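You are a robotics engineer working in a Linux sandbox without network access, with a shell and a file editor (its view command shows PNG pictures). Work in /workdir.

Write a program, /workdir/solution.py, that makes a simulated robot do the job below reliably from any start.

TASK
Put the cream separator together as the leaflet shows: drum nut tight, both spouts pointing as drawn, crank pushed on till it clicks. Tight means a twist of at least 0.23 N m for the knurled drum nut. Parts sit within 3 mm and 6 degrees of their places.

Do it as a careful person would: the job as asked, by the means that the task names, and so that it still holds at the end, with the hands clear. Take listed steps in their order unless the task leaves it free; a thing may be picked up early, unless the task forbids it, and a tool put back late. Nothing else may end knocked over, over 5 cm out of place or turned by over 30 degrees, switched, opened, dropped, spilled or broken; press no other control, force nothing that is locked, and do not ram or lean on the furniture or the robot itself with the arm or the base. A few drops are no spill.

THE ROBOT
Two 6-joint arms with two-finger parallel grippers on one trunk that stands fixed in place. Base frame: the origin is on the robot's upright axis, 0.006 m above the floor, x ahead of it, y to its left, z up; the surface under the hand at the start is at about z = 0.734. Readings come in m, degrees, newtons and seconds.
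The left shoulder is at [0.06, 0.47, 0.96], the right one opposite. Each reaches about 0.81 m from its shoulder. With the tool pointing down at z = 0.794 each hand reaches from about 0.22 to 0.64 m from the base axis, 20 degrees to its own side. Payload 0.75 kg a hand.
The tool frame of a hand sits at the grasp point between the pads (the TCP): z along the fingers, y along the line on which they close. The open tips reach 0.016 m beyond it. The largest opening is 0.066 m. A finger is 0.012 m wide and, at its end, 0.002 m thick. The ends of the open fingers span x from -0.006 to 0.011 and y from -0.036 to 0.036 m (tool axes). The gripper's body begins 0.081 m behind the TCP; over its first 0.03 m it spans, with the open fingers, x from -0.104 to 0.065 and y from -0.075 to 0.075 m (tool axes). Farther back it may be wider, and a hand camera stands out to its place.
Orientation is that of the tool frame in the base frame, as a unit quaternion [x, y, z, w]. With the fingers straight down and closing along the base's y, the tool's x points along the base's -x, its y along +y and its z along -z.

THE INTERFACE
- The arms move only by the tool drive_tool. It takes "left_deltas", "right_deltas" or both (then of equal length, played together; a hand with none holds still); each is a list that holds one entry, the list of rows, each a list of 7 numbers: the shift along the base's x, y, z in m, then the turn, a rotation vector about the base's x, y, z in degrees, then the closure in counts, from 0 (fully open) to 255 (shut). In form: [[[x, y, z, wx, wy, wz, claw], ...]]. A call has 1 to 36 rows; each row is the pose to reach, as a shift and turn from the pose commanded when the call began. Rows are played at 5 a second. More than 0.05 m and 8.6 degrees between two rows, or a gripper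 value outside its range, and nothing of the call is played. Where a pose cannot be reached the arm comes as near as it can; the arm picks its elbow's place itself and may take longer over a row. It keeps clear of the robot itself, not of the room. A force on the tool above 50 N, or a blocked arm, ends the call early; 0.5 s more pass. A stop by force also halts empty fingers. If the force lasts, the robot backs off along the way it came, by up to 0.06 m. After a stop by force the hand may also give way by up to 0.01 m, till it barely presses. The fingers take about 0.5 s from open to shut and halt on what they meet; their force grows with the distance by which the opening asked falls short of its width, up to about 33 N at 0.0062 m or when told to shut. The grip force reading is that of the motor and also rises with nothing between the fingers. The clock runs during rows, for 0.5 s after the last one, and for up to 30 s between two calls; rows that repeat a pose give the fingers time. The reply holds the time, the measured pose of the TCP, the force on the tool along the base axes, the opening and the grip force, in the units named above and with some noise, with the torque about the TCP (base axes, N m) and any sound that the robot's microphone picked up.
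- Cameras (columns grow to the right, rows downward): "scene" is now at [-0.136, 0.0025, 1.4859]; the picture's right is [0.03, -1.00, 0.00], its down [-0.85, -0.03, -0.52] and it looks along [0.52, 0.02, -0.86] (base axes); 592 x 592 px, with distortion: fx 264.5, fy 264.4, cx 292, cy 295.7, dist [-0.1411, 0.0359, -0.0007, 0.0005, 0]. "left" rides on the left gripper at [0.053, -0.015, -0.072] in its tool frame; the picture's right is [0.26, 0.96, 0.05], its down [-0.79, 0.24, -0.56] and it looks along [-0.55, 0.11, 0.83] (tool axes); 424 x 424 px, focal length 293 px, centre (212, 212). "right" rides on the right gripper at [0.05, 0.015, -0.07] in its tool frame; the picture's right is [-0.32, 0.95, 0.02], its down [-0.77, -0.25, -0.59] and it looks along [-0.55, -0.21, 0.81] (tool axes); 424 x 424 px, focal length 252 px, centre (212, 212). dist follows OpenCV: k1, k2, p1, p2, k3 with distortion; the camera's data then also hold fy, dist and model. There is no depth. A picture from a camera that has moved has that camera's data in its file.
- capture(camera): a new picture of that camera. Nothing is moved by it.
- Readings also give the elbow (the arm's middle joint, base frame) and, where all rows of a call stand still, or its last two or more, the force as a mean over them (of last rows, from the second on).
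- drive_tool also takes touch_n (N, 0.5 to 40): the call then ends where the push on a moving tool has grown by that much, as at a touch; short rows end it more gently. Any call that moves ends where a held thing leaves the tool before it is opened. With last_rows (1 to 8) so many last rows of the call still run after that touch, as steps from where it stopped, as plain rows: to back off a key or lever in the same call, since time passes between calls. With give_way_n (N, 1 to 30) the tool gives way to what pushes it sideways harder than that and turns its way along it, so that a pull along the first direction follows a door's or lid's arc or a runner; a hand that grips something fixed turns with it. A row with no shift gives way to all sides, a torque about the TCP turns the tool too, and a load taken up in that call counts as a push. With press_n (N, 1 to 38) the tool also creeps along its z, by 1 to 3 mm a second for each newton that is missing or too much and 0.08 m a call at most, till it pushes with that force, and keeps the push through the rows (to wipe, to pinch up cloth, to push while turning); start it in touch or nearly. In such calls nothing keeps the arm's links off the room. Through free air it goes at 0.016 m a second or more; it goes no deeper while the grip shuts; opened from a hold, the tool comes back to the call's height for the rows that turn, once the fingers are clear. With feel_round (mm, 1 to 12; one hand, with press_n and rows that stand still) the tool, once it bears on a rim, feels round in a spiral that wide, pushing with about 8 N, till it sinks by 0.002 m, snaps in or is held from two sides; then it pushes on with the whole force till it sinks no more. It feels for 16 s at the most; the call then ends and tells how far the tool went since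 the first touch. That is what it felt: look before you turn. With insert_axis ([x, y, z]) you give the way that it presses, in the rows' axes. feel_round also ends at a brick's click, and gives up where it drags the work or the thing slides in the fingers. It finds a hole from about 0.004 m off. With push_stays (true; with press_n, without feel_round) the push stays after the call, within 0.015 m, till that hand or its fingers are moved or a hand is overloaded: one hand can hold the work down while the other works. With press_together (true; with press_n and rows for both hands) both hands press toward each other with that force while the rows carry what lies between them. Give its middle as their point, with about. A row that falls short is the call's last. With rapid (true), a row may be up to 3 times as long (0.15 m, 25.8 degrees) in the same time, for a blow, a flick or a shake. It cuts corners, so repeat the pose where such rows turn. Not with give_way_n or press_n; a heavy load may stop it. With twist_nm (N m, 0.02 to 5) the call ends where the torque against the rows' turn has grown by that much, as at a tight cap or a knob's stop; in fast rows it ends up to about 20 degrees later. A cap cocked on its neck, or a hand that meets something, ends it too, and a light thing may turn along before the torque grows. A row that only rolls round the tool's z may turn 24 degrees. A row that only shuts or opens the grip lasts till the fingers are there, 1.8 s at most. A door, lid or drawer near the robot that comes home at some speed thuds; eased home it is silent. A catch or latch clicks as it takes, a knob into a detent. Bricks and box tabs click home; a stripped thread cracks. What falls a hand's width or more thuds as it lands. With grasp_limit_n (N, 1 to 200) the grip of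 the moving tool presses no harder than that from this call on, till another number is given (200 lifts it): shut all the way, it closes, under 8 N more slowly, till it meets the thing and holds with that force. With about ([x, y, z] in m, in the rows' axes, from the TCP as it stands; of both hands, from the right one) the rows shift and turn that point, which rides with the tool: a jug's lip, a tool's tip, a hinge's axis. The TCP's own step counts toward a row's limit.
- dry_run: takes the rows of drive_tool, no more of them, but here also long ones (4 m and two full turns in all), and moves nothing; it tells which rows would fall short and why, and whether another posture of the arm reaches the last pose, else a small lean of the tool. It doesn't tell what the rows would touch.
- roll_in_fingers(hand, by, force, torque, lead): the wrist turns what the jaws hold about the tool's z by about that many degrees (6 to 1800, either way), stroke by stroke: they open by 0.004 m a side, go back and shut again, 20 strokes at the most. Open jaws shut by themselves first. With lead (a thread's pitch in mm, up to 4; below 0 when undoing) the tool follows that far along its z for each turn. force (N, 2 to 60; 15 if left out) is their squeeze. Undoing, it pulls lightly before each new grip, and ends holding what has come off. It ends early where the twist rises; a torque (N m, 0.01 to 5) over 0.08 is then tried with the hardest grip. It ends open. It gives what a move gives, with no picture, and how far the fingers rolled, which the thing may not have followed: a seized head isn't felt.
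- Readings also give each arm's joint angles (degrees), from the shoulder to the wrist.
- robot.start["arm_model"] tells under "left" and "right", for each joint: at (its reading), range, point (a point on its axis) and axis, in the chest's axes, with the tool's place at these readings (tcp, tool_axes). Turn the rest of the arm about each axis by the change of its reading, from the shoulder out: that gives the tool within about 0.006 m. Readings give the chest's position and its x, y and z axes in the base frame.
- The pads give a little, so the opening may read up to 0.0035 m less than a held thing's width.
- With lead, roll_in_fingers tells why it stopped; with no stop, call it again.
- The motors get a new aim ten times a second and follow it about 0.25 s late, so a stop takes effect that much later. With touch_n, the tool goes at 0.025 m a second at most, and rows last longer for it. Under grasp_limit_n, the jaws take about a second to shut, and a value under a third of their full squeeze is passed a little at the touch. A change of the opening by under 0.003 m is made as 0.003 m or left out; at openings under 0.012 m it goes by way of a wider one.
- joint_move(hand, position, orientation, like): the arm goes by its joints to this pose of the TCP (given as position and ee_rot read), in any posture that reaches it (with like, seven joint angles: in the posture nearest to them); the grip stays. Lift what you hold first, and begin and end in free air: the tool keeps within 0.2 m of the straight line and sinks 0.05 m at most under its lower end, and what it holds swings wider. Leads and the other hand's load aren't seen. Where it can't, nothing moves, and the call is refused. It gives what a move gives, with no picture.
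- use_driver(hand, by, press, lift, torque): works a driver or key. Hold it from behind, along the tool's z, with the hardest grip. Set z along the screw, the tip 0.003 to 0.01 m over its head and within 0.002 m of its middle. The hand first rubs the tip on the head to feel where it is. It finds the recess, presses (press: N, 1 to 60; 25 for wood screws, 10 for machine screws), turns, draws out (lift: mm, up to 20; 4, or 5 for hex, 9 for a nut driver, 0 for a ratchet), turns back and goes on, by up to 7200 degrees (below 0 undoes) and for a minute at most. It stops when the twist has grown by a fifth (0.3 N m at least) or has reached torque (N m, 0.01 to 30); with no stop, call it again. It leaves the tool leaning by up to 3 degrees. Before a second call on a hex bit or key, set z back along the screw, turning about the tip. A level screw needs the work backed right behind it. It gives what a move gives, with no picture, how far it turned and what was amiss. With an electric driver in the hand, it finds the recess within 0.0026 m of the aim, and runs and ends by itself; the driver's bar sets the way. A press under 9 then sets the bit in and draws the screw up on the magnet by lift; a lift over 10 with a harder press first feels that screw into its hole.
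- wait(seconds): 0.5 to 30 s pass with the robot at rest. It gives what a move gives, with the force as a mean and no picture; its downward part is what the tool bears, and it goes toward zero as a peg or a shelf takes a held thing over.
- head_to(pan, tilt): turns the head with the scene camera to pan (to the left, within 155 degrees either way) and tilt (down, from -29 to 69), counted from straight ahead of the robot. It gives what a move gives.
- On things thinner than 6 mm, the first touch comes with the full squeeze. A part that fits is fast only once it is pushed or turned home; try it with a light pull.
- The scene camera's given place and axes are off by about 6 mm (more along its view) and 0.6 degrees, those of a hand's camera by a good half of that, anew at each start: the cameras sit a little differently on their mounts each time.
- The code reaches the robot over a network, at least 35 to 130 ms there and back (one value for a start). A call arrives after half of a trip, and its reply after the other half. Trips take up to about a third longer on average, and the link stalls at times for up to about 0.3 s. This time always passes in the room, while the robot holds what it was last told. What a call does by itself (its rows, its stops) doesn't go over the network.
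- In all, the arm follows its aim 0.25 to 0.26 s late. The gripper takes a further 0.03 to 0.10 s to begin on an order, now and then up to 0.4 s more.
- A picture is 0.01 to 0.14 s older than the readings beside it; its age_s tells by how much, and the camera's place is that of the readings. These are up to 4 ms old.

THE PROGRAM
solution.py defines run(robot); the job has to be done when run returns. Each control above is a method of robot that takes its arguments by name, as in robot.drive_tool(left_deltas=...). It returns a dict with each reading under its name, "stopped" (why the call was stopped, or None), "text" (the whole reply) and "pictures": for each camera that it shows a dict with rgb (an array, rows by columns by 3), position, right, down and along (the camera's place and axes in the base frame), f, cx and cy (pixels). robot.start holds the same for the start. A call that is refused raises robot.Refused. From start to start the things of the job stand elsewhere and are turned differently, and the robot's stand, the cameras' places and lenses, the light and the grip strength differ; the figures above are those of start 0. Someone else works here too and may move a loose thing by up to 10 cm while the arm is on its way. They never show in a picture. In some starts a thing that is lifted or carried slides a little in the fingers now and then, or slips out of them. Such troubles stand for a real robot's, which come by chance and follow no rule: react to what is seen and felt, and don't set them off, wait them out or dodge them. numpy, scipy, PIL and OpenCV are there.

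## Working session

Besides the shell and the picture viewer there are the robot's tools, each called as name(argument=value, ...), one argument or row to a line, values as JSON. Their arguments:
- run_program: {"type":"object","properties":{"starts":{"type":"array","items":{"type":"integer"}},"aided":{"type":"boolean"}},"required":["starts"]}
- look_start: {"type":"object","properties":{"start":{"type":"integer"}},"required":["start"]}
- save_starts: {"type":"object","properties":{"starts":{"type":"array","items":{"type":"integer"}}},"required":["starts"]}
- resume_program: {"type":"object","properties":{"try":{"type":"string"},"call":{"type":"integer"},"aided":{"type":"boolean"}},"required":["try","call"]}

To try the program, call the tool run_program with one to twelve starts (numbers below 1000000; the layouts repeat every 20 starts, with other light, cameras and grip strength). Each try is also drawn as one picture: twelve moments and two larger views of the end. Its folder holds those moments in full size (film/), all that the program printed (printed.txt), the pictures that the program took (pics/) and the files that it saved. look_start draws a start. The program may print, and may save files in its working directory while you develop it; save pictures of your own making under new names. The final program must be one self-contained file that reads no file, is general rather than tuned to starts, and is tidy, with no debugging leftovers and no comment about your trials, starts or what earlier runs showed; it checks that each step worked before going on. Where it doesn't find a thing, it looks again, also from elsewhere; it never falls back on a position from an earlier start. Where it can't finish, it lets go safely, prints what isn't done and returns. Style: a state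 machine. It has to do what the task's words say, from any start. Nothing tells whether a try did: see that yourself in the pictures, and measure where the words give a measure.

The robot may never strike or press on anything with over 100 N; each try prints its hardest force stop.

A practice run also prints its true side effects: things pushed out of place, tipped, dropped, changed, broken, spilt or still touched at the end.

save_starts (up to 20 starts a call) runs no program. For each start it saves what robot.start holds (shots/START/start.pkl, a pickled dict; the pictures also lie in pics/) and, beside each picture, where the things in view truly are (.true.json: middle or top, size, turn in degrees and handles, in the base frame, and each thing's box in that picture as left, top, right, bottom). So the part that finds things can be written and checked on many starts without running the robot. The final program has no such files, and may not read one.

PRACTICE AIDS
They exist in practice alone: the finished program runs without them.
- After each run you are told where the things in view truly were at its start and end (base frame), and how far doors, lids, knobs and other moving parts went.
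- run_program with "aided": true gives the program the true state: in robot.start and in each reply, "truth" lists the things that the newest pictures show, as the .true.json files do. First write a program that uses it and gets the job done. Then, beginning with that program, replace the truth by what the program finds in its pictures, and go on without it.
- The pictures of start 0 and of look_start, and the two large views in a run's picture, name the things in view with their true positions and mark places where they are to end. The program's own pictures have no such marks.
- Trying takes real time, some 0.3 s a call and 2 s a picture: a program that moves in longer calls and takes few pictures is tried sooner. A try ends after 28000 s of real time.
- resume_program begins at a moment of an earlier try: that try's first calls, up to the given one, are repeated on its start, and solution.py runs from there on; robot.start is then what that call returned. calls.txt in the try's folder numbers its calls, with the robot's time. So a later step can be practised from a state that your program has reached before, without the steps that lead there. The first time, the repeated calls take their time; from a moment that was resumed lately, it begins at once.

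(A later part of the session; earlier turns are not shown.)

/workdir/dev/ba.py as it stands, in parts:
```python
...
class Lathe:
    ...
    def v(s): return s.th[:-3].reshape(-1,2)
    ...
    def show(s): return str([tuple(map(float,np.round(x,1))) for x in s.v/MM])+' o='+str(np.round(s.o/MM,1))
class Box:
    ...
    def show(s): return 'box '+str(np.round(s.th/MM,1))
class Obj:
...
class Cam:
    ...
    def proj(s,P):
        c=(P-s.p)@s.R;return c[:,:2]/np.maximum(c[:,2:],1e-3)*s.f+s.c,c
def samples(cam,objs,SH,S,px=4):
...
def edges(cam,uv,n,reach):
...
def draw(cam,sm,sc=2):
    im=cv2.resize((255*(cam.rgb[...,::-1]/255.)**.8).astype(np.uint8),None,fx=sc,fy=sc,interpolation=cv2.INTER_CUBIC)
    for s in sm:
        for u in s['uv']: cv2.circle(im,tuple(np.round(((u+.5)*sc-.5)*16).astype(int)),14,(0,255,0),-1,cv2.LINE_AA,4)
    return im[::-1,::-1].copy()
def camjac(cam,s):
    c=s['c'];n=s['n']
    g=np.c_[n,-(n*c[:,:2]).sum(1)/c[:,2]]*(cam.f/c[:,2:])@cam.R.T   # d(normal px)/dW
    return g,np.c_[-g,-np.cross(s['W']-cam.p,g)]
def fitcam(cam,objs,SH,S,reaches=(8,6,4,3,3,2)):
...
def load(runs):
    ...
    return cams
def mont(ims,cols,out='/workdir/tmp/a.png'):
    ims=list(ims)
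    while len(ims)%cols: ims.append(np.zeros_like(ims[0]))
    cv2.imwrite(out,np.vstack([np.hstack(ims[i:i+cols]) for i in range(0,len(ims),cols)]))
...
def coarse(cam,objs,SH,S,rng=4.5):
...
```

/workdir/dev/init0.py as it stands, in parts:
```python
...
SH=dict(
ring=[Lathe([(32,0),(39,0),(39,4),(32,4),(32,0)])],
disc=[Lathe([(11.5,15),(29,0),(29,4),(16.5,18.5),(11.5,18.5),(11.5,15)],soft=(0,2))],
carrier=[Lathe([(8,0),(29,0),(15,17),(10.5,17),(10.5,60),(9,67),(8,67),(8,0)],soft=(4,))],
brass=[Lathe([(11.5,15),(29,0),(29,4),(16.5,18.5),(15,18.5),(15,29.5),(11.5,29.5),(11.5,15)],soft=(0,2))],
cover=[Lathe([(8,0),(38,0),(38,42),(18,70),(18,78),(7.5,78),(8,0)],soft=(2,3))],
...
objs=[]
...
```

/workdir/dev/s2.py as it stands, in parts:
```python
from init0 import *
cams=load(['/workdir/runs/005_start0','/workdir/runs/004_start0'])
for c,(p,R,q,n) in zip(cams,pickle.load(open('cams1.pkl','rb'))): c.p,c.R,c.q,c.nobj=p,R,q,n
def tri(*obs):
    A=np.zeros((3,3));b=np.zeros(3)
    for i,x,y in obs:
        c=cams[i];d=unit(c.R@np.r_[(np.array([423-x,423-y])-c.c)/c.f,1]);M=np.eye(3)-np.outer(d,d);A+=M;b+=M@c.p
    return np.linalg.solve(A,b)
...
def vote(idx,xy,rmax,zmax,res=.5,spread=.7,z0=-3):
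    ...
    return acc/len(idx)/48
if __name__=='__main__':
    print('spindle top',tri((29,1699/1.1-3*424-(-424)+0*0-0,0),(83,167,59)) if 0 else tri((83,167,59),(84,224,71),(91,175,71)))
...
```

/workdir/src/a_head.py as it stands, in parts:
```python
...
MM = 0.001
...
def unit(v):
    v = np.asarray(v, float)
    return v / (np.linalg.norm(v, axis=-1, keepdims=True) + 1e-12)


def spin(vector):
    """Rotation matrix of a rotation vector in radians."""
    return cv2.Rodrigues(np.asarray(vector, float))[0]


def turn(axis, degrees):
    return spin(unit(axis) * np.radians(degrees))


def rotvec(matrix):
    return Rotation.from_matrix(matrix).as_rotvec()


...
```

```bash
cd /workdir/dev; cat > s3.py <<'E'
from s2 import *
from scipy.optimize import minimize
def plot(V,res,z0,name,k=3):
    im=cv2.applyColorMap(np.clip(V/max(V.max(),1e-6)*300,0,255).astype(np.uint8),cv2.COLORMAP_INFERNO)[::-1]
    im=cv2.resize(im,None,fx=k,fy=k,interpolation=cv2.INTER_CUBIC);H=im.shape[0]
    for z in range(0,300,10):
        y=int(H-((z-z0)/res+.5)*k)
        if y>0: cv2.putText(im,str(z),(0,y),0,.35,(255,255,255));im[y,::6]=200
    for r in range(10,110,10):
        x=int(((r-2)/res+.5)*k)
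        if x<im.shape[1]: im[::6,x]=200;cv2.putText(im,str(r),(x,24),0,.35,(255,255,255))
    cv2.putText(im,name,(20,12),0,.5,(0,255,0));return im
if __name__=='__main__':
    idx=[26,27,29,83,84,91,66,28]
    f=lambda xy:-np.sort(vote(idx,xy*MM,68,150,1,1.,110).ravel())[-8:].mean()
    r=minimize(f,[510,43],method='Nelder-Mead',options=dict(initial_simplex=[[510,43],[513,43],[510,46]],xatol=.2,fatol=1));print(r.x,r.fun)
    ims=[plot(vote(idx+[23,24,25,30],r.x*MM,70,240),.5,-3,'body')]
    O={o.name:o for o in objs}
    col=[plot(vote([67,71,91,92,39,29,84],O['white'].p,70,78),.5,-3,'white'),plot(vote([15,23,24,29,30,84,26],O['yellow'].p,70,78),.5,-3,'yellow'),plot(vote([86,81,85,79],O['chamber'].p,70,78),.5,-3,'chamber')]
    ims.append(np.vstack(col))
    col=[plot(vote([55,56,57,54,53],O['cover'].p,70,85),.5,-3,'cover'),plot(vote([50,51,52,53,90],[.292,-.128],70,152)[:-0 or None],.5,-3,'plug')]
    ims.append(np.vstack(col))
    H=max(i.shape[0] for i in ims)
    cv2.imwrite('/workdir/tmp/a.png',np.hstack([np.pad(i,((H-i.shape[0],0),(0,4),(0,0))) for i in ims]))
E
time python3 s3.py
```

```text
[511.45573425  45.87301636] -0.7936859098984668
real	0m12.321s
user	0m12.198s
sys	0m0.308s
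```

View /workdir/tmp/a.png

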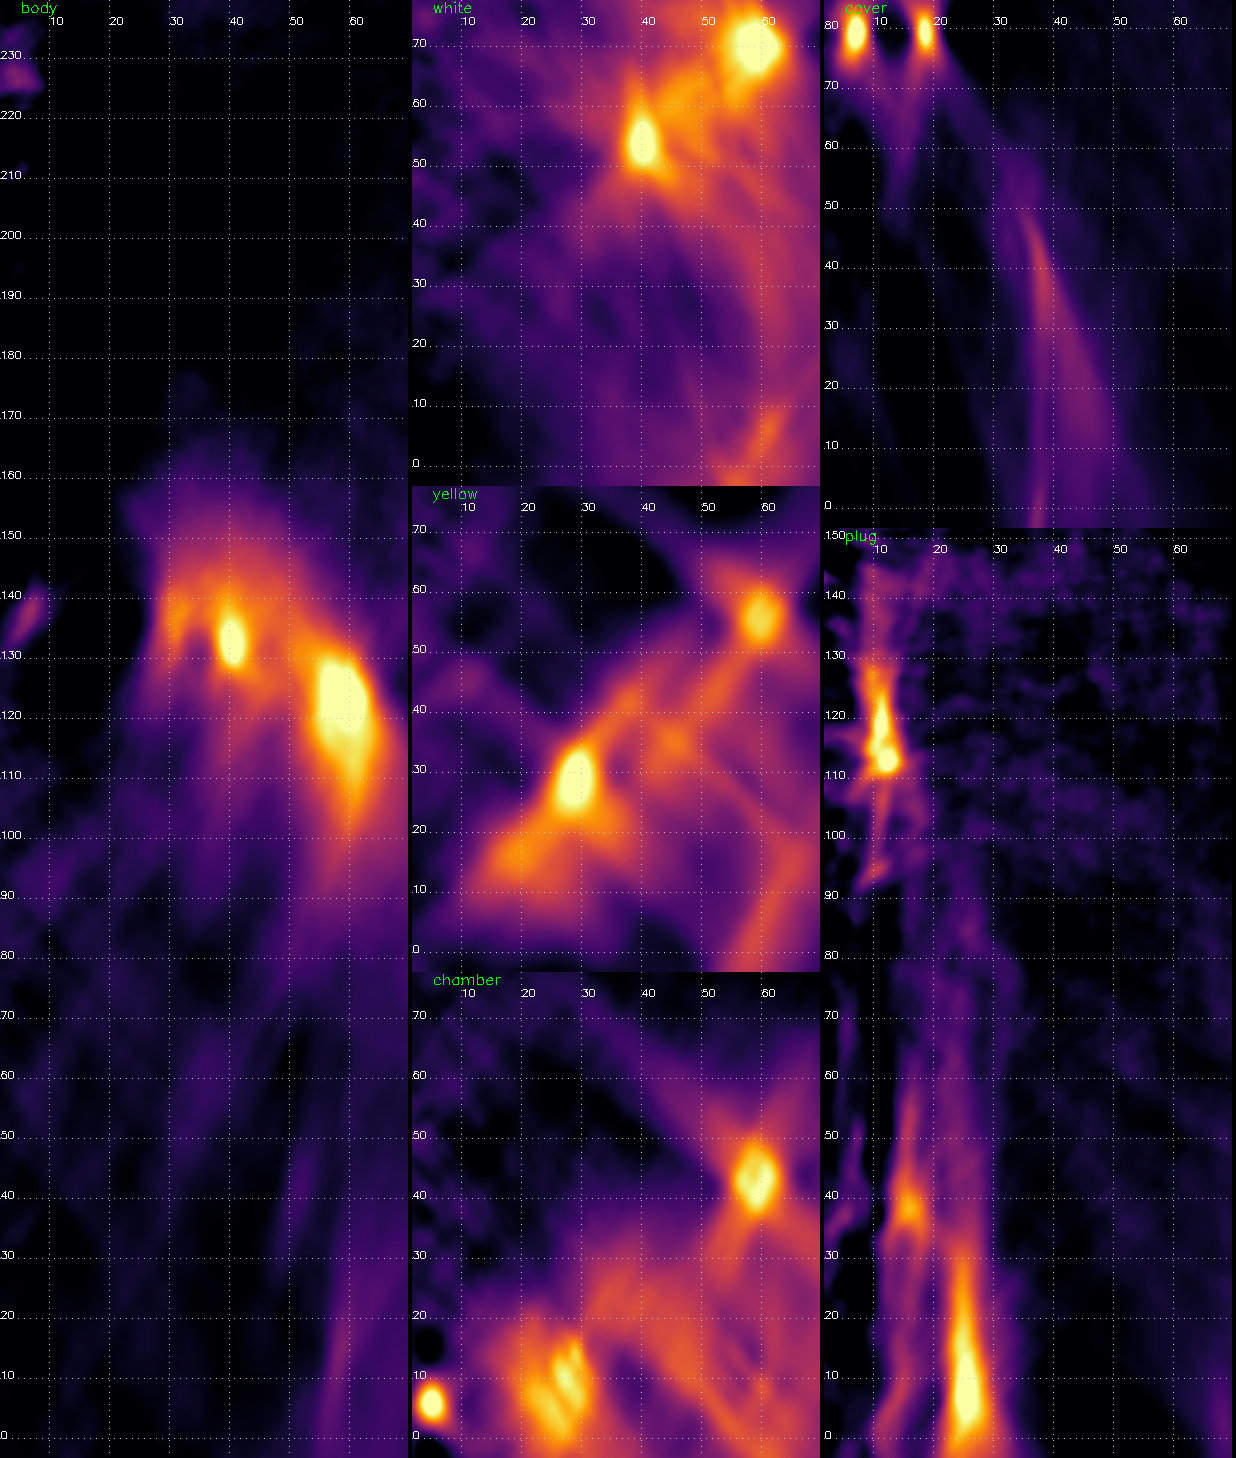

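```bash
cd /workdir/dev; cat >> ba.py <<'E'
def bundle(cams,objs,SH,S,reaches,shape_sigma=.004):
    off={};n=0
    for nm,ps in SH.items():
        for i,p in enumerate(ps): off[nm,i]=n;n+=len(p.th)
    ns=n;n+=6*len(objs);no=n;n+=6*len(cams)
    for reach in reaches:
        rows=[];D=[];Wt=[];CI=[]
        for ci,c in enumerate(cams):
            for s in samples(c,objs,SH,S):
                o=objs[s['o']];d,w=edges(c,s['uv'],s['n'],reach);g,Jc=camjac(c,s)
                Js=np.einsum('ni,nik->nk',g@o.R*S,s['B']);Jo=np.c_[g,np.cross(s['W']-o.p,g)]
                cols=np.r_[off[o.name,s['pc']]+np.arange(Js.shape[1]),ns+6*s['o']+np.arange(6),no+6*ci+np.arange(6)];V=np.c_[Js,Jo,Jc]
                rows.append(sp.csr_matrix((V.ravel(),np.tile(cols,len(d)),np.arange(len(d)+1)*len(cols)),shape=(len(d),n)));D.append(d);Wt.append(w);CI.append(np.full(len(d),ci))
        J=sp.vstack(rows).tocsr();J.eliminate_zeros();D=np.concatenate(D);Wt=np.concatenate(Wt);CI=np.concatenate(CI)
        pr=np.zeros(n);x0=np.zeros(n);H0=np.zeros((n,n));b0=np.zeros(n)
        for (nm,i),k in off.items():
            p=SH[nm][i];m=len(p.th);pr[k:k+m]=1/shape_sigma;x0[k:k+m]=p.th0-p.th
            if isinstance(p,Lathe):
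                pr[k+m-3:k+m]=np.where(p.th0[-3:]==0,1e6,1/.004);v=p.th0[:-3].reshape(-1,2)
                pairs=[(j,j+1) for j in range(len(v)-1)]+[(0,len(v)-1)]*np.allclose(v[0],v[-1])
                for j in range(len(v)):
                    for a in(0,1):
                        if v[j,a]==0: pr[k+2*j+a]=1e6
                for j,j2 in pairs:
                    for a in(0,1):
                        if v[j,a]==v[j2,a]:
                            e=np.zeros(n);e[k+2*j+a]=1;e[k+2*j2+a]=-1;ii=np.nonzero(e)[0];H0[np.ix_(ii,ii)]+=1e12*np.outer(e[ii],e[ii]);b0-=1e12*e*(p.v[j,a]-p.v[j2,a])
            else: pr[k:k+m]=np.where(p.th0==0,1e6,pr[k:k+m])
            for f in p.fix: pr[k+np.nonzero(np.isclose(p.th0,f*MM))[0]]=1e6
        for i,o in enumerate(objs):
            k=ns+6*i;pr[k:k+6]=[1/.0001,1/.0001,1e6,1e5,1e5,10] if o.known else [100,100,1e6,1e5,1e5,10];x0[k:k+3]=o.p0-o.p
            if o.name in('disc','ring'): pr[k+2]=1/.0001
            if o.name in('crank','plug'): pr[k+3:k+5]=10
            if o.name=='crank': pr[k+2]=100
        for i,c in enumerate(cams):
            k=no+6*i;pr[k:k+6]=[1/.004]*3+[1/.03]*3;x0[k:k+6]=np.r_[c.p1-c.p,rotvec(c.R1@c.R.T)]
        x=np.zeros(n)
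        for it in range(4):
            ww=Wt/(1+((D-J@x)/(.25*reach))**2)**2
            x=np.linalg.solve((J.T@J.multiply(ww[:,None])).toarray()+np.diag(pr**2)+H0,J.T@(ww*D)+pr**2*x0+b0)
        for (nm,i),k in off.items(): p=SH[nm][i];p.th=p.th+x[k:k+len(p.th)]
        for i,o in enumerate(objs): k=ns+6*i;o.p=o.p+x[k:k+3];o.R=spin(x[k+3:k+6])@o.R
        r=D-J@x
        for i,c in enumerate(cams): k=no+6*i;c.p=c.p+x[k:k+3];c.R=spin(x[k+3:k+6])@c.R;c.q=(Wt*(abs(r)<.7))[CI==i].mean()
        print(reach,len(D),(Wt*(abs(r)<.5)).mean(),flush=True)
E
cat > s4.py <<'E'
from s2 import *
SH.update(
cover=[Lathe([(7.5,0),(38,0),(38,42),(19,70),(19,78),(7.5,78),(7.5,0)],soft=(2,3),fix=(38,78))],
chamber=[Lathe([(0,0),(56,0),(56,6),(62,6),(62,42),(58,42),(58,10),(52,10),(52,6.1),(29,6.1),(29,12),(26,12),(26,6.2),(4.5,6.2),(4.5,1)],soft=(2,),fix=(62,42))],
white=[Lathe([(52,0),(56,0),(56,6),(62,6),(62,70),(58,70),(58,50),(40,55),(40,52),(52,48),(52,0)],soft=(0,2,9),fix=(62,70)),Lathe([(8,0),(8,65)],(62,0,52),(1,0,-.1),soft=(0,1)),Lathe([(8,0),(8,25),(0,25)],(126,0,46),(1,0,-1),soft=(0,))],
yellow=[Lathe([(52,0),(56,0),(56,6),(62,6),(62,56),(58,56),(58,25),(29,30),(29,27),(52,22),(52,0)],soft=(0,2,9),fix=(62,56)),Lathe([(8,0),(8,65)],(62,0,38),(1,0,-.1),soft=(0,1)),Lathe([(8,0),(8,25),(0,25)],(126,0,32),(1,0,-1),soft=(0,))],
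body=[Lathe([(0,10),(58,10),(46,60),(62,112),(62,124),(58,124),(58,117),(40,117),(40,132),(31,132),(31,136),(30,137),(6,137),(6,227),(0,227)],soft=(3,)),Box([-75,-75,0],[75,75,10]),Lathe([(22,50),(22,62),(5,70),(5,92),(0,92)],(0,0,104),-Y,soft=(0,1))],
nut=[Lathe([(6.5,0),(15,0),(15,12),(6.5,12),(6.5,0)])],
plug=[Lathe([(0,0),(5,0),(5,92),(12,92),(12,107),(10,110),(0,110)])],
stand=[Lathe([(0,0),(26,0),(26,6),(16,6),(16,38),(6.5,38),(6.5,6.1),(0,6.1)])],
tank=[Lathe([(0,0),(56,0),(56,6),(62,6.1),(92,42),(100,93),(97,93),(89,43),(52,7),(8,7),(8,30),(5.5,30),(5.5,1)],soft=(2,3,4,7))],
crank=[Lathe([(5,10),(5,0),(11,0),(11,24),(0,24)],(0,0,0),-Y),Box([9,-24,-7],[92,-18,7]),Lathe([(0,25),(9,25),(12,36),(12,72),(8,82),(0,82)],(86,0,0),-Y,soft=(2,3))],
peg=[Lathe([(8.5,20),(8.5,45),(7.5,46),(0,46)],soft=(0,))],
board=[Box([-82,-175,0],[82,175,12])],
)
O={o.name:o for o in objs}
O['body'].p[:2]=O['body'].p0[:2]=[.5115,.0458];O['body'].R=turn(Z,-8)
ds=[o for o in objs if o.name=='disc']
objs+=[Obj('peg',np.r_[o.p[:2],ZT],0,True) for o in ds]
objs+=[Obj('board',np.r_[np.mean([o.p[:2] for o in ds],0),ZT],-10.7),Obj('nut',[.3064,-.387,ZT]),Obj('plug',[.292,-.128,ZT+.0063]),Obj('stand',[.292,-.128,ZT]),Obj('tank',[.5555,-.444,ZT]),Obj('crank',[.373,-.229,ZT+.0118],-3)]
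objs[-1].R=objs[-1].R@turn(Y,180)
# start every camera from its arm's mean error
for side in('left','right'):
    g=[c for c in cams if c.e['side']==side and c.q>.6 and c.nobj>2]
    tcp=lambda c:np.array(c.e['r'][side+'_position'])
    w=np.mean([rotvec(c.R@c.R0.T) for c in g],0);t=np.mean([c.p+c.R@c.R0.T@(tcp(c)-c.p0)-tcp(c) for c in g],0)
    for c in cams:
        if c.e['side']==side:
            c.R1=spin(w)@c.R0;c.p1=tcp(c)+t+spin(w)@(c.p0-tcp(c))
            if c not in g: c.p,c.R=c.p1,c.R1
print(tri((74,1619/1.1-1272,1724/1.1-1272),(92,194,398),(78,217,298)))
objs[-2].p[:2]=objs[-2].p0[:2]=tri((74,1619/1.1-1272,1724/1.1-1272),(92,194,398),(78,217,298))[:2]
pickle.dump((SH,objs,[(c.p,c.R,c.p1,c.R1) for c in cams]),open('state.pkl','wb'))
mont([draw(cams[i],samples(cams[i],objs,SH,S),1.2) for i in(83,24,39,41,46,74,91,66,89)],3)
E
time python3 s4.py
```

```text
[ 0.55577165 -0.43920414  0.77940761]
real	0m1.754s
user	0m1.713s
sys	0m0.236s
```

View /workdir/tmp/a.png

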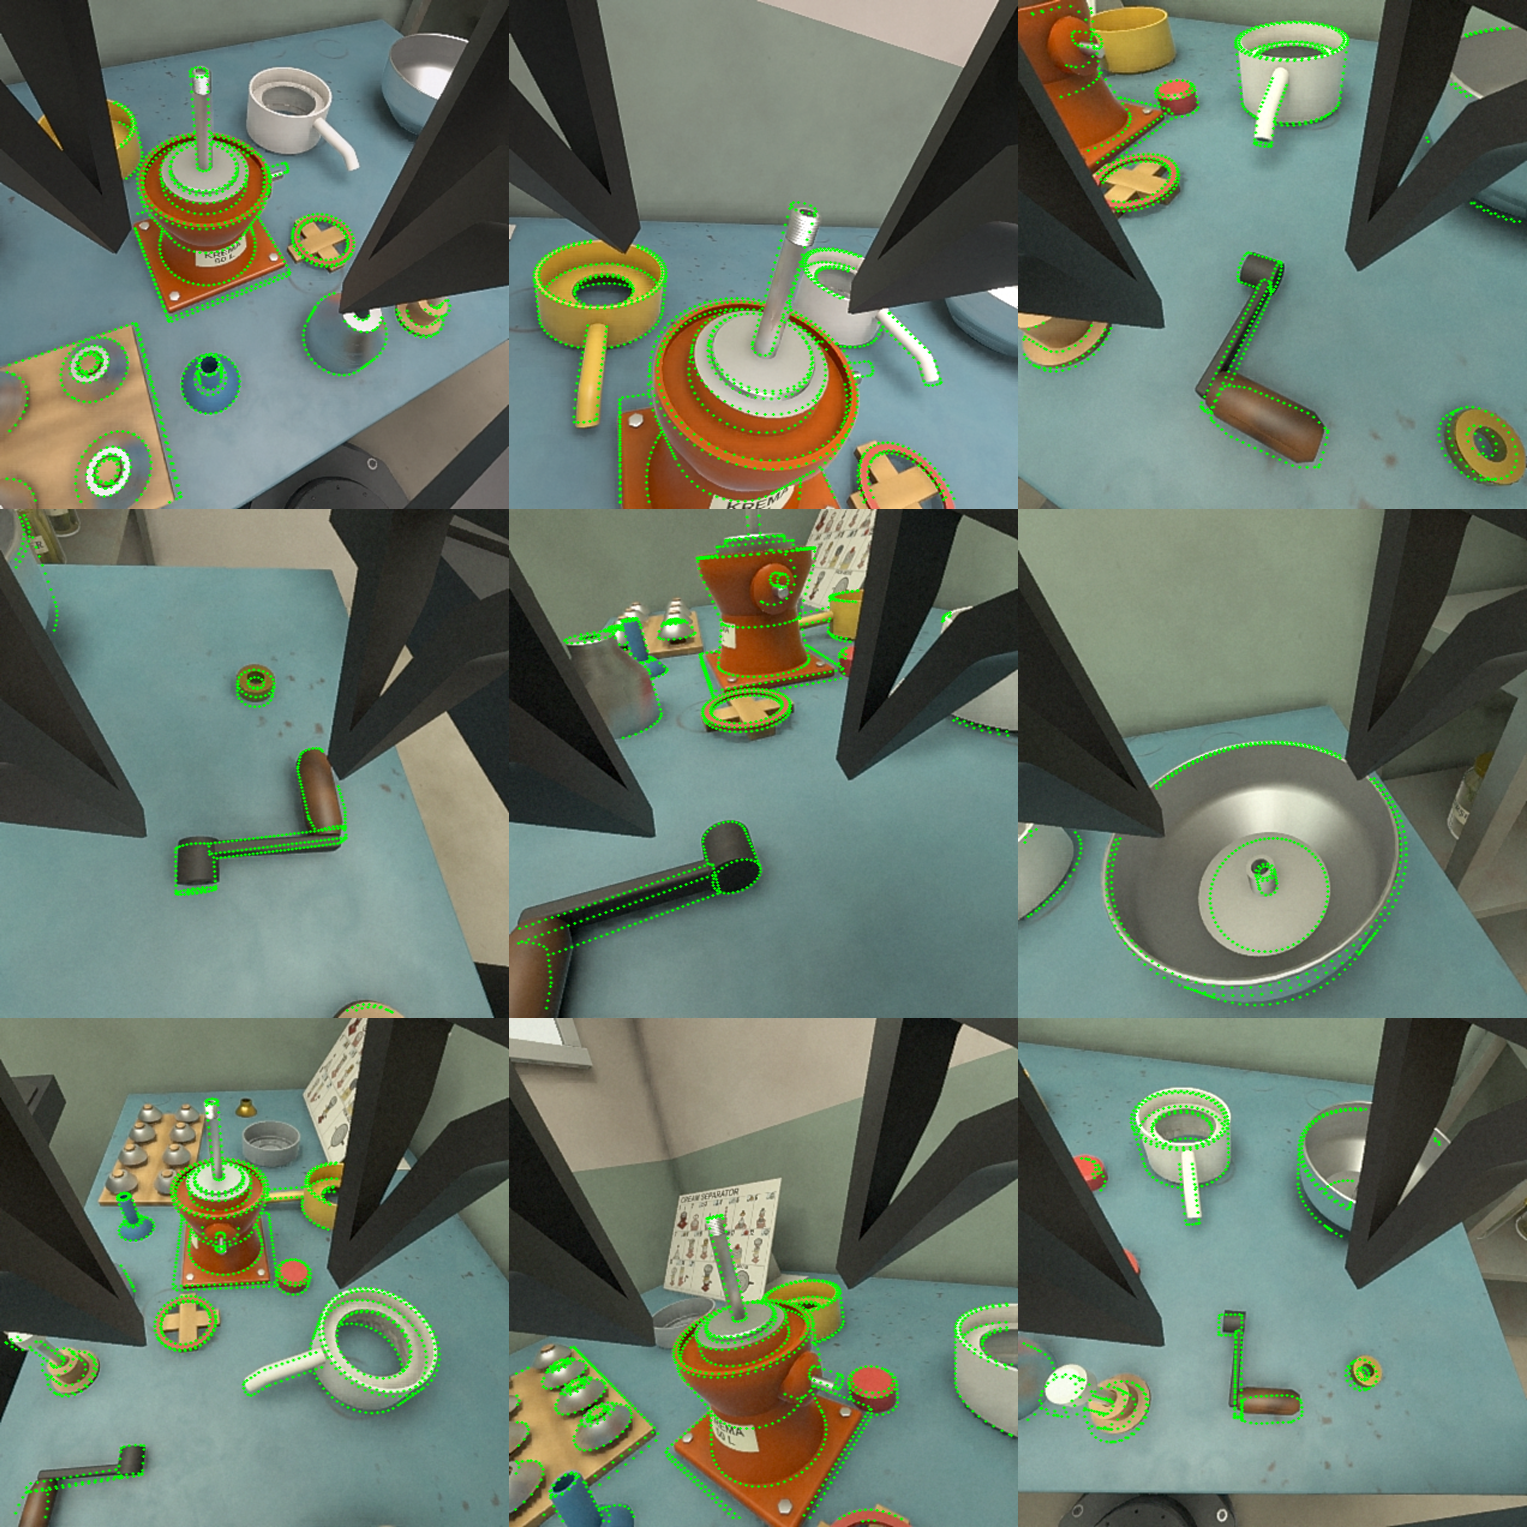

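```bash
cd /workdir/dev; cat > s5.py <<'E'
from ba import *
S=1.057;ZT=.7344
cams=load(['/workdir/runs/005_start0','/workdir/runs/004_start0'])
def rd(f):
    SH,objs,cs=pickle.load(open(f,'rb'))
    for c,x in zip(cams,cs): c.p,c.R,c.p1,c.R1=x
    return SH,objs
def wr(f,SH,objs): pickle.dump((SH,objs,[(c.p,c.R,c.p1,c.R1) for c in cams]),open(f,'wb'))
def rep(SH,objs):
    for k,ps in SH.items():
        for p in ps: print(k,p.show().replace('.0,',',').replace('.0)',')').replace(', ',',').replace(' o=[0. 0. 0.]',''))
    for o in objs:
        if not o.known: print(o.name,np.round(o.p,4),np.round(Rotation.from_matrix(o.R).as_euler('ZYX',degrees=True),1))
if __name__=='__main__':
    SH,objs=rd('state.pkl')
    SH['body'][1]=Box([-71,-71,0],[71,71,10]);SH['body'][2]=Lathe([(22,50),(22,62),(5,70),(5,88),(0,88)],(0,0,100),-Y,soft=(0,1))
    SH['tank']=[Lathe([(0,0),(56,0),(56,6),(62,6.1),(90,45),(100,93),(97,93),(87,46),(58,9),(8.5,9),(8.5,40),(5.5,40),(5.5,1)],soft=(2,3,4,7),fix=(100,93))]
    for k,f in dict(ring=(39,4),disc=(29,),carrier=(29,67),brass=(29,),float=(24,25)).items(): SH[k][0].fix=f
    for c in cams:
        if np.allclose(c.p,c.p1): coarse(c,objs,SH,S,2.);fitcam(c,objs,SH,S,(5,4,3))
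    bundle(cams,objs,SH,S,(6,5,4,4,3,3,3,2,2,2))
    wr('state2.pkl',SH,objs);rep(SH,objs);print([(i,round(c.q,2)) for i,c in enumerate(cams) if c.q<.5])
E
time python3 s5.py
```

```text
6 76087 0.54006124
5 75585 0.621672
4 75549 0.65592366
4 75052 0.6670088
3 75018 0.6747687
3 74987 0.6784621
3 75051 0.6840388
2 74980 0.6807084
2 75075 0.6856274
2 75197 0.68758684
ring [(31.8,0),(39,0),(39,4),(31.8,4),(31.8,0)] o=[-0. -0. -0.]
disc [(11.1,18.8),(29,-0),(29,2.9),(16.1,18.7),(11.1,18.7),(11.1,18.8)] o=[-0. -0. -0.]
carrier [(7.3,0),(29,0),(16,18.5),(10.6,18.5),(10.6,62.9),(9.5,67),(7.3,67),(7.3,0)]
brass [(11.2,15),(29,0),(29,3.1),(16,18.8),(14.8,18.8),(14.8,29.8),(11.2,29.8),(11.2,15)]
cover [(7.1,0),(38,0),(38,40),(18.6,68.6),(18.6,78),(7.1,78),(7.1,0)] o=[ 0. -0. -0.]
chamber [(0,-0),(58.4,-0),(58.4,6.5),(62,6.5),(62,42),(58.6,42),(58.6,9.1),(53.9,9.1),(53.9,3.7),(29.6,3.7),(29.6,10.5),(26.9,10.5),(26.9,2.5),(4.9,2.5),(4.9,4)] o=[ 0.  0. -0.]
white [(52.9,0),(54,0),(54,7.2),(62,7.2),(62,70),(57.4,70),(57.4,49.1),(41.1,51.8),(41.1,51.8),(52.9,48),(52.9,0)] o=[-0.  0.  0.]
white [(8.5,0),(8.5,65)] o=[62.3  0.  54.8]
white [(8.4,0),(8.4,23.8),(0,23.8)] o=[125.6  -0.   49. ]
yellow [(53.4,0),(56,0),(56,7.3),(62,7.3),(62,56),(57.4,56),(57.4,24.9),(30,27.4),(30,27.4),(53.4,22),(53.4,0)] o=[-0. -0.  0.]
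yellow [(8.5,0),(8.5,65)] o=[61.3  0.  31.4]
yellow [(8.4,0),(8.4,26.2),(0,26.2)] o=[124.   -0.   26.6]
float [(0,0),(24,0),(24,20.6),(19.9,25),(0,25)] o=[-0. -0. -0.]
body [(0,12),(57.9,12),(42.6,59),(61,108.1),(61,125.2),(56.9,125.2),(56.9,117.6),(40.2,117.6),(40.2,133.5),(31,133.5),(31,137.2),(29.9,138.5),(7,138.5),(7,226.2),(0,226.2)] o=[ 0. -0.  0.]
body box [-67.4 -73.    0.   64.9  74.4   9.3]
body [(23,50),(23,62.6),(2.3,69.7),(2.3,87.4),(0,87.4)] o=[-0.   0.  97.2]
nut [(7.2,0),(15.3,0),(15.3,12.9),(7.2,12.9),(7.2,0)] o=[-0. -0.  0.]
plug [(0,0),(5.5,0),(5.5,88.3),(12.1,88.3),(12.1,105.3),(12.1,105.4),(0,105.4)] o=[ 0.  0. -0.]
stand [(0,0),(26.1,0),(26.1,5.9),(16,5.9),(16,36.1),(6.6,36.1),(6.6,6.1),(0,6.1)]
tank [(0,0),(52.1,0),(52.1,6),(61.8,6.9),(94.1,45.1),(100,93),(98.2,93),(87,46),(58,9.6),(7.4,9.6),(7.4,35.3),(7.4,35.3),(7.4,1.5)] o=[ 0. -0.  0.]
crank [(5,10.1),(5,-0),(11.8,0),(11.8,22.9),(0,22.9)] o=[ 0.  0. -0.]
crank box [  6.8 -23.3  -6.1  86.8 -21.4   9.8]
crank [(0,26.7),(9.2,26.7),(11.8,33.6),(11.8,74.8),(6.3,84.3),(0,84.3)] o=[78.7 -0.   0. ]
peg [(8.9,20),(8.9,45.5),(9,45.7),(0,45.7)] o=[-0. -0. -0.]
board box [ -81.7 -170.     0.    81.7  170.    11.3]
body [0.5105 0.0465 0.7344] [-6.3 -0.   0. ]
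board [0.4066 0.3659 0.7344] [-10.8  -0.   -0. ]
nut [ 0.3056 -0.3882  0.7344] [-0.  0.  0.]
plug [ 0.2944 -0.1268  0.7407] [0.  0.1 0.1]
stand [ 0.2945 -0.127   0.7344] [ 0. -0. -0.]
tank [ 0.5609 -0.4414  0.7344] [-0. -0.  0.]
crank [ 0.3722 -0.2308  0.7472] [173.   -0.6 179.5]
[(48, np.float32(0.46)), (62, np.float32(0.48))]
real	1m0.100s
user	0m59.943s
sys	0m0.352s
```

```bash
cd /workdir/dev; cat > v.py <<'E'
from s5 import *
SH,objs=rd(sys.argv[1]);ims=[];N=int(sys.argv[3])
for a in sys.argv[4:]:
    i,nm,*rest=a.split(',');c=cams[int(i)];h,*off=map(float,rest)
    o=min([o for o in objs if o.name==nm],key=lambda o:np.linalg.norm(o.p-c.p))
    uv,cc=c.proj((o.p+o.R@np.array(([0,0]+off)[-3:])*MM*S)[None]);h=h*MM*c.f/cc[0,2];k=N/2/h
    M=np.array([[-k,0,N/2+k*uv[0,0]],[0,-k,N/2+k*uv[0,1]]])
    im=cv2.warpAffine((255*(c.rgb[...,::-1]/255.)**.7).astype(np.uint8),M,(N,N),flags=cv2.INTER_CUBIC)
    for s in samples(c,objs,SH,S,px=max(2,14/k)):
        for u in s['uv']@M[:,:2].T+M[:,2]: cv2.circle(im,tuple(np.round(u*16).astype(int)),14,(0,255,0),-1,cv2.LINE_AA,4)
    cv2.putText(im,a,(3,14),0,.5,(0,255,255));ims.append(im)
mont(ims,int(sys.argv[2]))
E
python3 v.py state2.pkl 3 520 63,body,30,0,-75,97 62,body,35,0,-75,97 20,body,110,30 47,crank,60,40,-20,0 38,crank,70,45,-40,0 46,crank,50,25,-20,0 36,tank,110,50 74,tank,70,20 51,plug,60,50
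```

```text
(no output)
```

View /workdir/tmp/a.png

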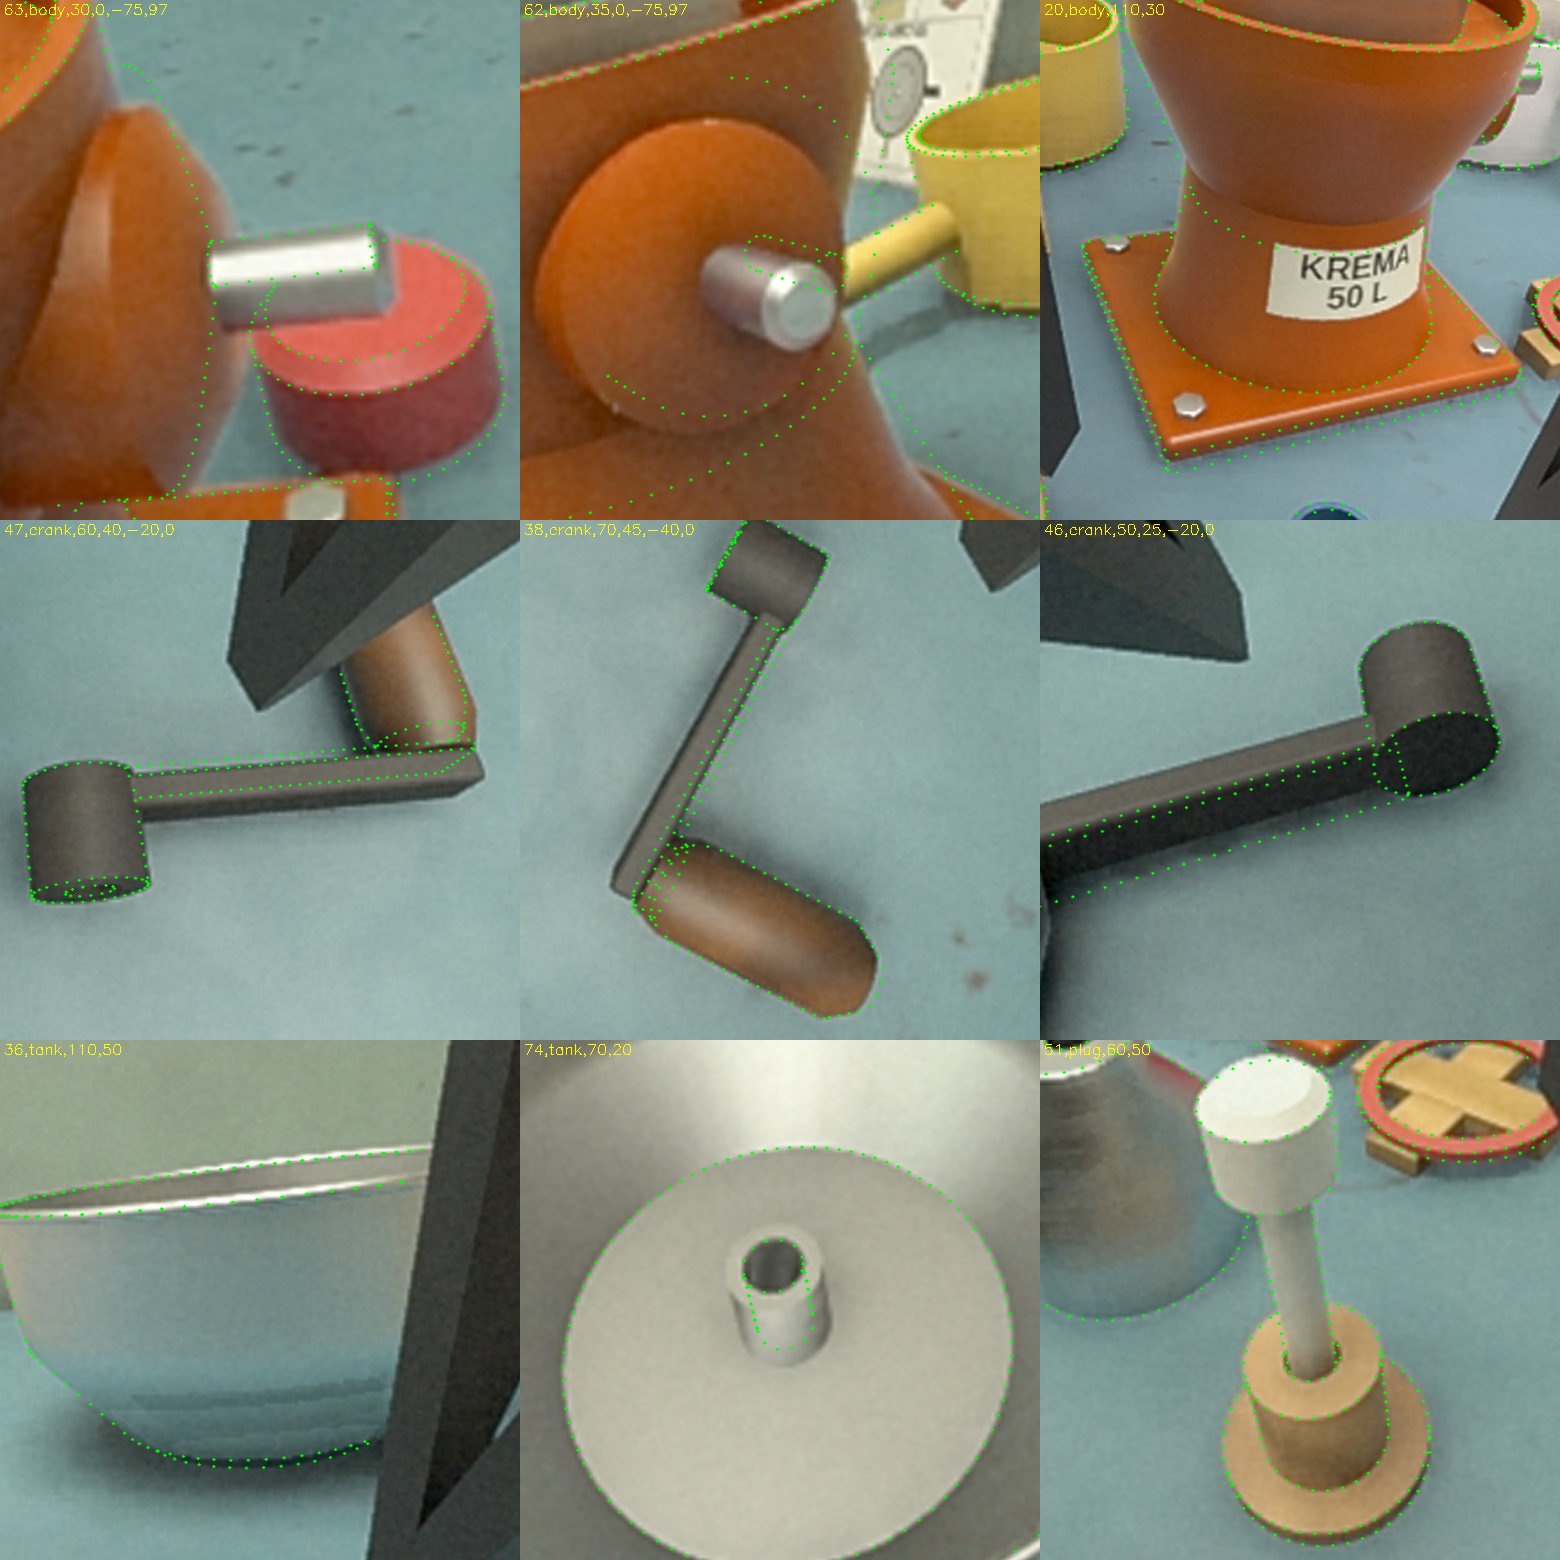

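```bash
cd /workdir/dev; cat > s6.py <<'E'
from s5 import *
SH,objs=rd('state2.pkl');O={o.name:o for o in objs}
def crop2uv(a,x,y,N=520):
    i,nm,*rest=a.split(',');c=cams[int(i)];h,*off=map(float,rest);o=O[nm]
    uv,cc=c.proj((o.p+o.R@np.array(([0,0]+off)[-3:])*MM*S)[None]);k=N/2/(h*MM*c.f/cc[0,2]);return c,uv[0]-(np.array([x%N,y%N])-N/2)/k
def tri(*obs):
    A=np.zeros((3,3));b=np.zeros(3)
    for c,uv in obs:
        d=unit(c.R@np.r_[(uv-c.c)/c.f,1]);M=np.eye(3)-np.outer(d,d);A+=M;b+=M@c.p
    return np.linalg.solve(A,b)
def onz(cuv,z):
    c,uv=cuv;d=c.R@np.r_[(uv-c.c)/c.f,1];return c.p+d*(z-c.p[2])/d[2]
B=O['body'];loc=lambda p:np.round((p-B.p)@B.R/S/MM,1)
print('tip',loc(tri(crop2uv('63,body,30,0,-75,97',396,268),crop2uv('62,body,35,0,-75,97',803,309))))
print('root',loc(tri(crop2uv('63,body,30,0,-75,97',218,285),crop2uv('62,body,35,0,-75,97',735,282))))
for xy in((1117,241),(1189,403),(1486,343)): print(loc(onz(crop2uv('20,body,110,30',*xy),ZT+.015)))
E
python3 s6.py
```

```text
tip [ -5.4 -90.1  96.4]
root [ -4.4 -70.9  96.1]
[54.2 61.1 14.2]
[-50.5  61.6  14.2]
[-50.6 -63.4  14.2]
```

```bash
cd /workdir/dev; cat > s7.py <<'E'
from s5 import *
SH,objs=rd('state2.pkl');O={o.name:o for o in objs}
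SH['body']=[Lathe([(0,12),(58,12),(47,32),(42.6,59),(59,100),(61,112),(61,125.2),(57,125.2),(57,117.6),(40,117.6),(40,133.5),(31,133.5),(31,137.2),(30,138.5),(7,138.5),(7,226.2),(0,226.2)],soft=(2,3,4,5)),Box([-65,-75,0],[65,75,11.5]),Lathe([(24,50),(24,62),(12,70),(5.5,70),(5.5,88.5),(4,90),(0,90)],(-3,0,96),-Y,soft=(0,1,2,4))]+[Lathe([(5,12),(5,15),(0,15)],(a*52,b*62,0),soft=(0,)) for a in(1,-1) for b in(1,-1)]
SH['crank'][1]=Box([10,-23,-6],[87,-17,6]);SH['crank'][2]=Lathe([(0,23.5),(9,23.5),(12,33),(12,74),(7,84),(0,84)],(80,0,0),-Y,soft=(2,3))
SH['tank']=[Lathe([(0,0),(56,0),(56,7),(62,7.1),(92,43),(98.5,91),(100,91.1),(100,93),(97,93),(90,45),(58,9.6),(11.5,9.6),(11.5,35.3),(7.4,35.3),(7.3,1)],soft=(2,3,4,5,6,9),fix=(100,93))]
SH['plug']=[Lathe([(0,0),(5.5,0),(5.5,88),(12,88),(12,104),(10,106),(0,106)],soft=(4,))]
for ps in SH.values():
    for p in ps: p.th0=np.round(p.th,4)
for i in(62,63,48): c=cams[i];c.p,c.R=c.p1,c.R1;coarse(c,objs,SH,S,2.5);fitcam(c,objs,SH,S,(8,6,5,4,3))
bundle(cams,objs,SH,S,(5,5,4,4,3,3,3,2,2,2))
wr('state3.pkl',SH,objs);rep(SH,objs);print([(i,round(c.q,2)) for i,c in enumerate(cams) if c.q<.6])
E
python3 s7.py;python3 v.py state3.pkl 3 520 63,body,30,0,-75,97 62,body,35,0,-75,97 33,body,70,130 47,crank,60,40,-20,0 13,chamber,75,20 11,chamber,70,20 16,yellow,85,30,0,30 69,white,80,40 31,body,25,215
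```

```text
5 76411 0.69289774
5 75810 0.7150813
4 78623 0.71838045
4 76171 0.7238968
3 78222 0.72449666
3 75983 0.7290034
3 78097 0.7281435
2 77351 0.72535616
2 78272 0.72490793
2 76030 0.7258822
ring [(31.7,0),(39,0),(39,4),(31.7,4),(31.7,0)] o=[-0. -0. -0.]
disc [(11.1,18.8),(29,-0),(29,2.9),(16.1,18.7),(11.1,18.7),(11.1,18.8)] o=[-0. -0. -0.]
carrier [(7.3,0),(29,0),(16,18.5),(10.6,18.5),(10.6,63.1),(9.5,67),(7.3,67),(7.3,0)]
brass [(11.2,15),(29,0),(29,3),(16,18.8),(14.8,18.8),(14.8,29.8),(11.2,29.8),(11.2,15)]
cover [(7.2,0),(38,0),(38,40),(18.6,68.4),(18.6,78),(7.2,78),(7.2,0)] o=[ 0. -0. -0.]
chamber [(0,-0),(58.4,-0),(58.4,6.5),(62,6.5),(62,42),(58.6,42),(58.6,9.1),(53.9,9.1),(53.9,3.7),(29.6,3.7),(29.6,10.5),(26.9,10.5),(26.9,2.3),(4.9,2.3),(4.9,4)] o=[ 0.  0. -0.]
white [(52.9,0),(54,-0),(54,7.2),(62,7.2),(62,70),(57.3,70),(57.3,49.1),(40.8,51.9),(40.8,51.9),(52.9,48),(52.9,0)] o=[-0.  0.  0.]
white [(8.5,0),(8.5,65)] o=[62.3  0.  54.9]
white [(8.4,0),(8.4,23.8),(0,23.8)] o=[125.6  -0.   49. ]
yellow [(53.3,0),(56,0),(56,7.3),(62,7.3),(62,56),(57.4,56),(57.4,24.9),(30,27.3),(30,27.3),(53.3,22),(53.3,0)] o=[-0. -0.  0.]
yellow [(8.5,-0),(8.5,65)] o=[61.3  0.  31.3]
yellow [(8.4,0),(8.4,26.2),(0,26.2)] o=[123.8  -0.   26.3]
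float [(0,0),(24,0),(24,20.5),(20,25),(0,25)] o=[-0. -0. -0.]
body [(0,12),(57.9,12),(50.6,31.3),(43.2,63.8),(60.4,110.2),(61,107.7),(61,125.2),(56.9,125.2),(56.9,117.6),(40.3,117.6),(40.3,133.4),(31,133.4),(31,137.2),(29.9,138.4),(7,138.4),(7,226.3),(0,226.3)] o=[-0. -0.  0.]
body box [-62.6 -73.1   0.   64.4  74.5   9.5]
body [(21.2,50),(21.2,63.7),(11.9,70),(4.9,70),(4.9,87.8),(4.9,87.9),(0,87.9)] o=[-0.1  0.  94.3]
body [(5.3,12),(5.3,15.2),(0,15.2)] o=[52.3 62.1  0. ]
body [(5.3,12),(5.3,15.1),(0,15.1)] o=[ 52.3 -62.1   0. ]
body [(5,12),(5,15.1),(0,15.1)] o=[-52.2  62.1   0. ]
body [(5,12),(5,15.1),(0,15.1)] o=[-52.2 -62.1   0. ]
nut [(7.2,0),(15.3,-0),(15.3,12.9),(7.2,12.9),(7.2,0)] o=[-0. -0.  0.]
plug [(0,0),(5.5,0),(5.5,88.2),(12.1,88.2),(12.1,105.4),(12.1,105.4),(0,105.4)]
stand [(0,0),(26.1,0),(26.1,5.9),(16,5.9),(16,36),(6.6,36),(6.6,6.1),(0,6.1)]
tank [(0,0),(52.1,0),(52.1,7),(61.7,6.8),(93.9,44.2),(99.8,90.8),(100,93.6),(100,93),(98.1,93),(90,45),(58.1,9.1),(12,9.1),(12,34.7),(7.4,34.7),(7.1,2.8)] o=[ 0. -0. -0.]
crank [(6,11.3),(6,-0),(11.8,0),(11.8,22.9),(0,22.9)] o=[ 0. -0.  0.]
crank box [  9.9 -21.6  -6.4  84.7 -14.6   6.2]
crank [(0,22),(8.8,22),(11.8,30.4),(11.8,75.1),(7.9,82.1),(0,82.1)] o=[78.5  0.  -0. ]
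peg [(8.9,20),(8.9,45.5),(9,45.7),(0,45.7)] o=[-0. -0.  0.]
board box [ -81.7 -170.     0.    81.7  170.    11.2]
body [0.5105 0.0465 0.7344] [-6.3 -0.  -0. ]
board [0.4066 0.3659 0.7344] [-10.8  -0.   -0. ]
nut [ 0.3057 -0.3882  0.7344] [0. 0. 0.]
plug [ 0.2944 -0.1268  0.7407] [0.  0.1 0.1]
stand [ 0.2946 -0.127   0.7344] [ 0. -0.  0.]
tank [ 0.5609 -0.4413  0.7344] [-0. -0.  0.]
crank [ 0.3723 -0.2307  0.747 ] [ 1.727e+02 -1.000e-01  1.799e+02]
[]
```

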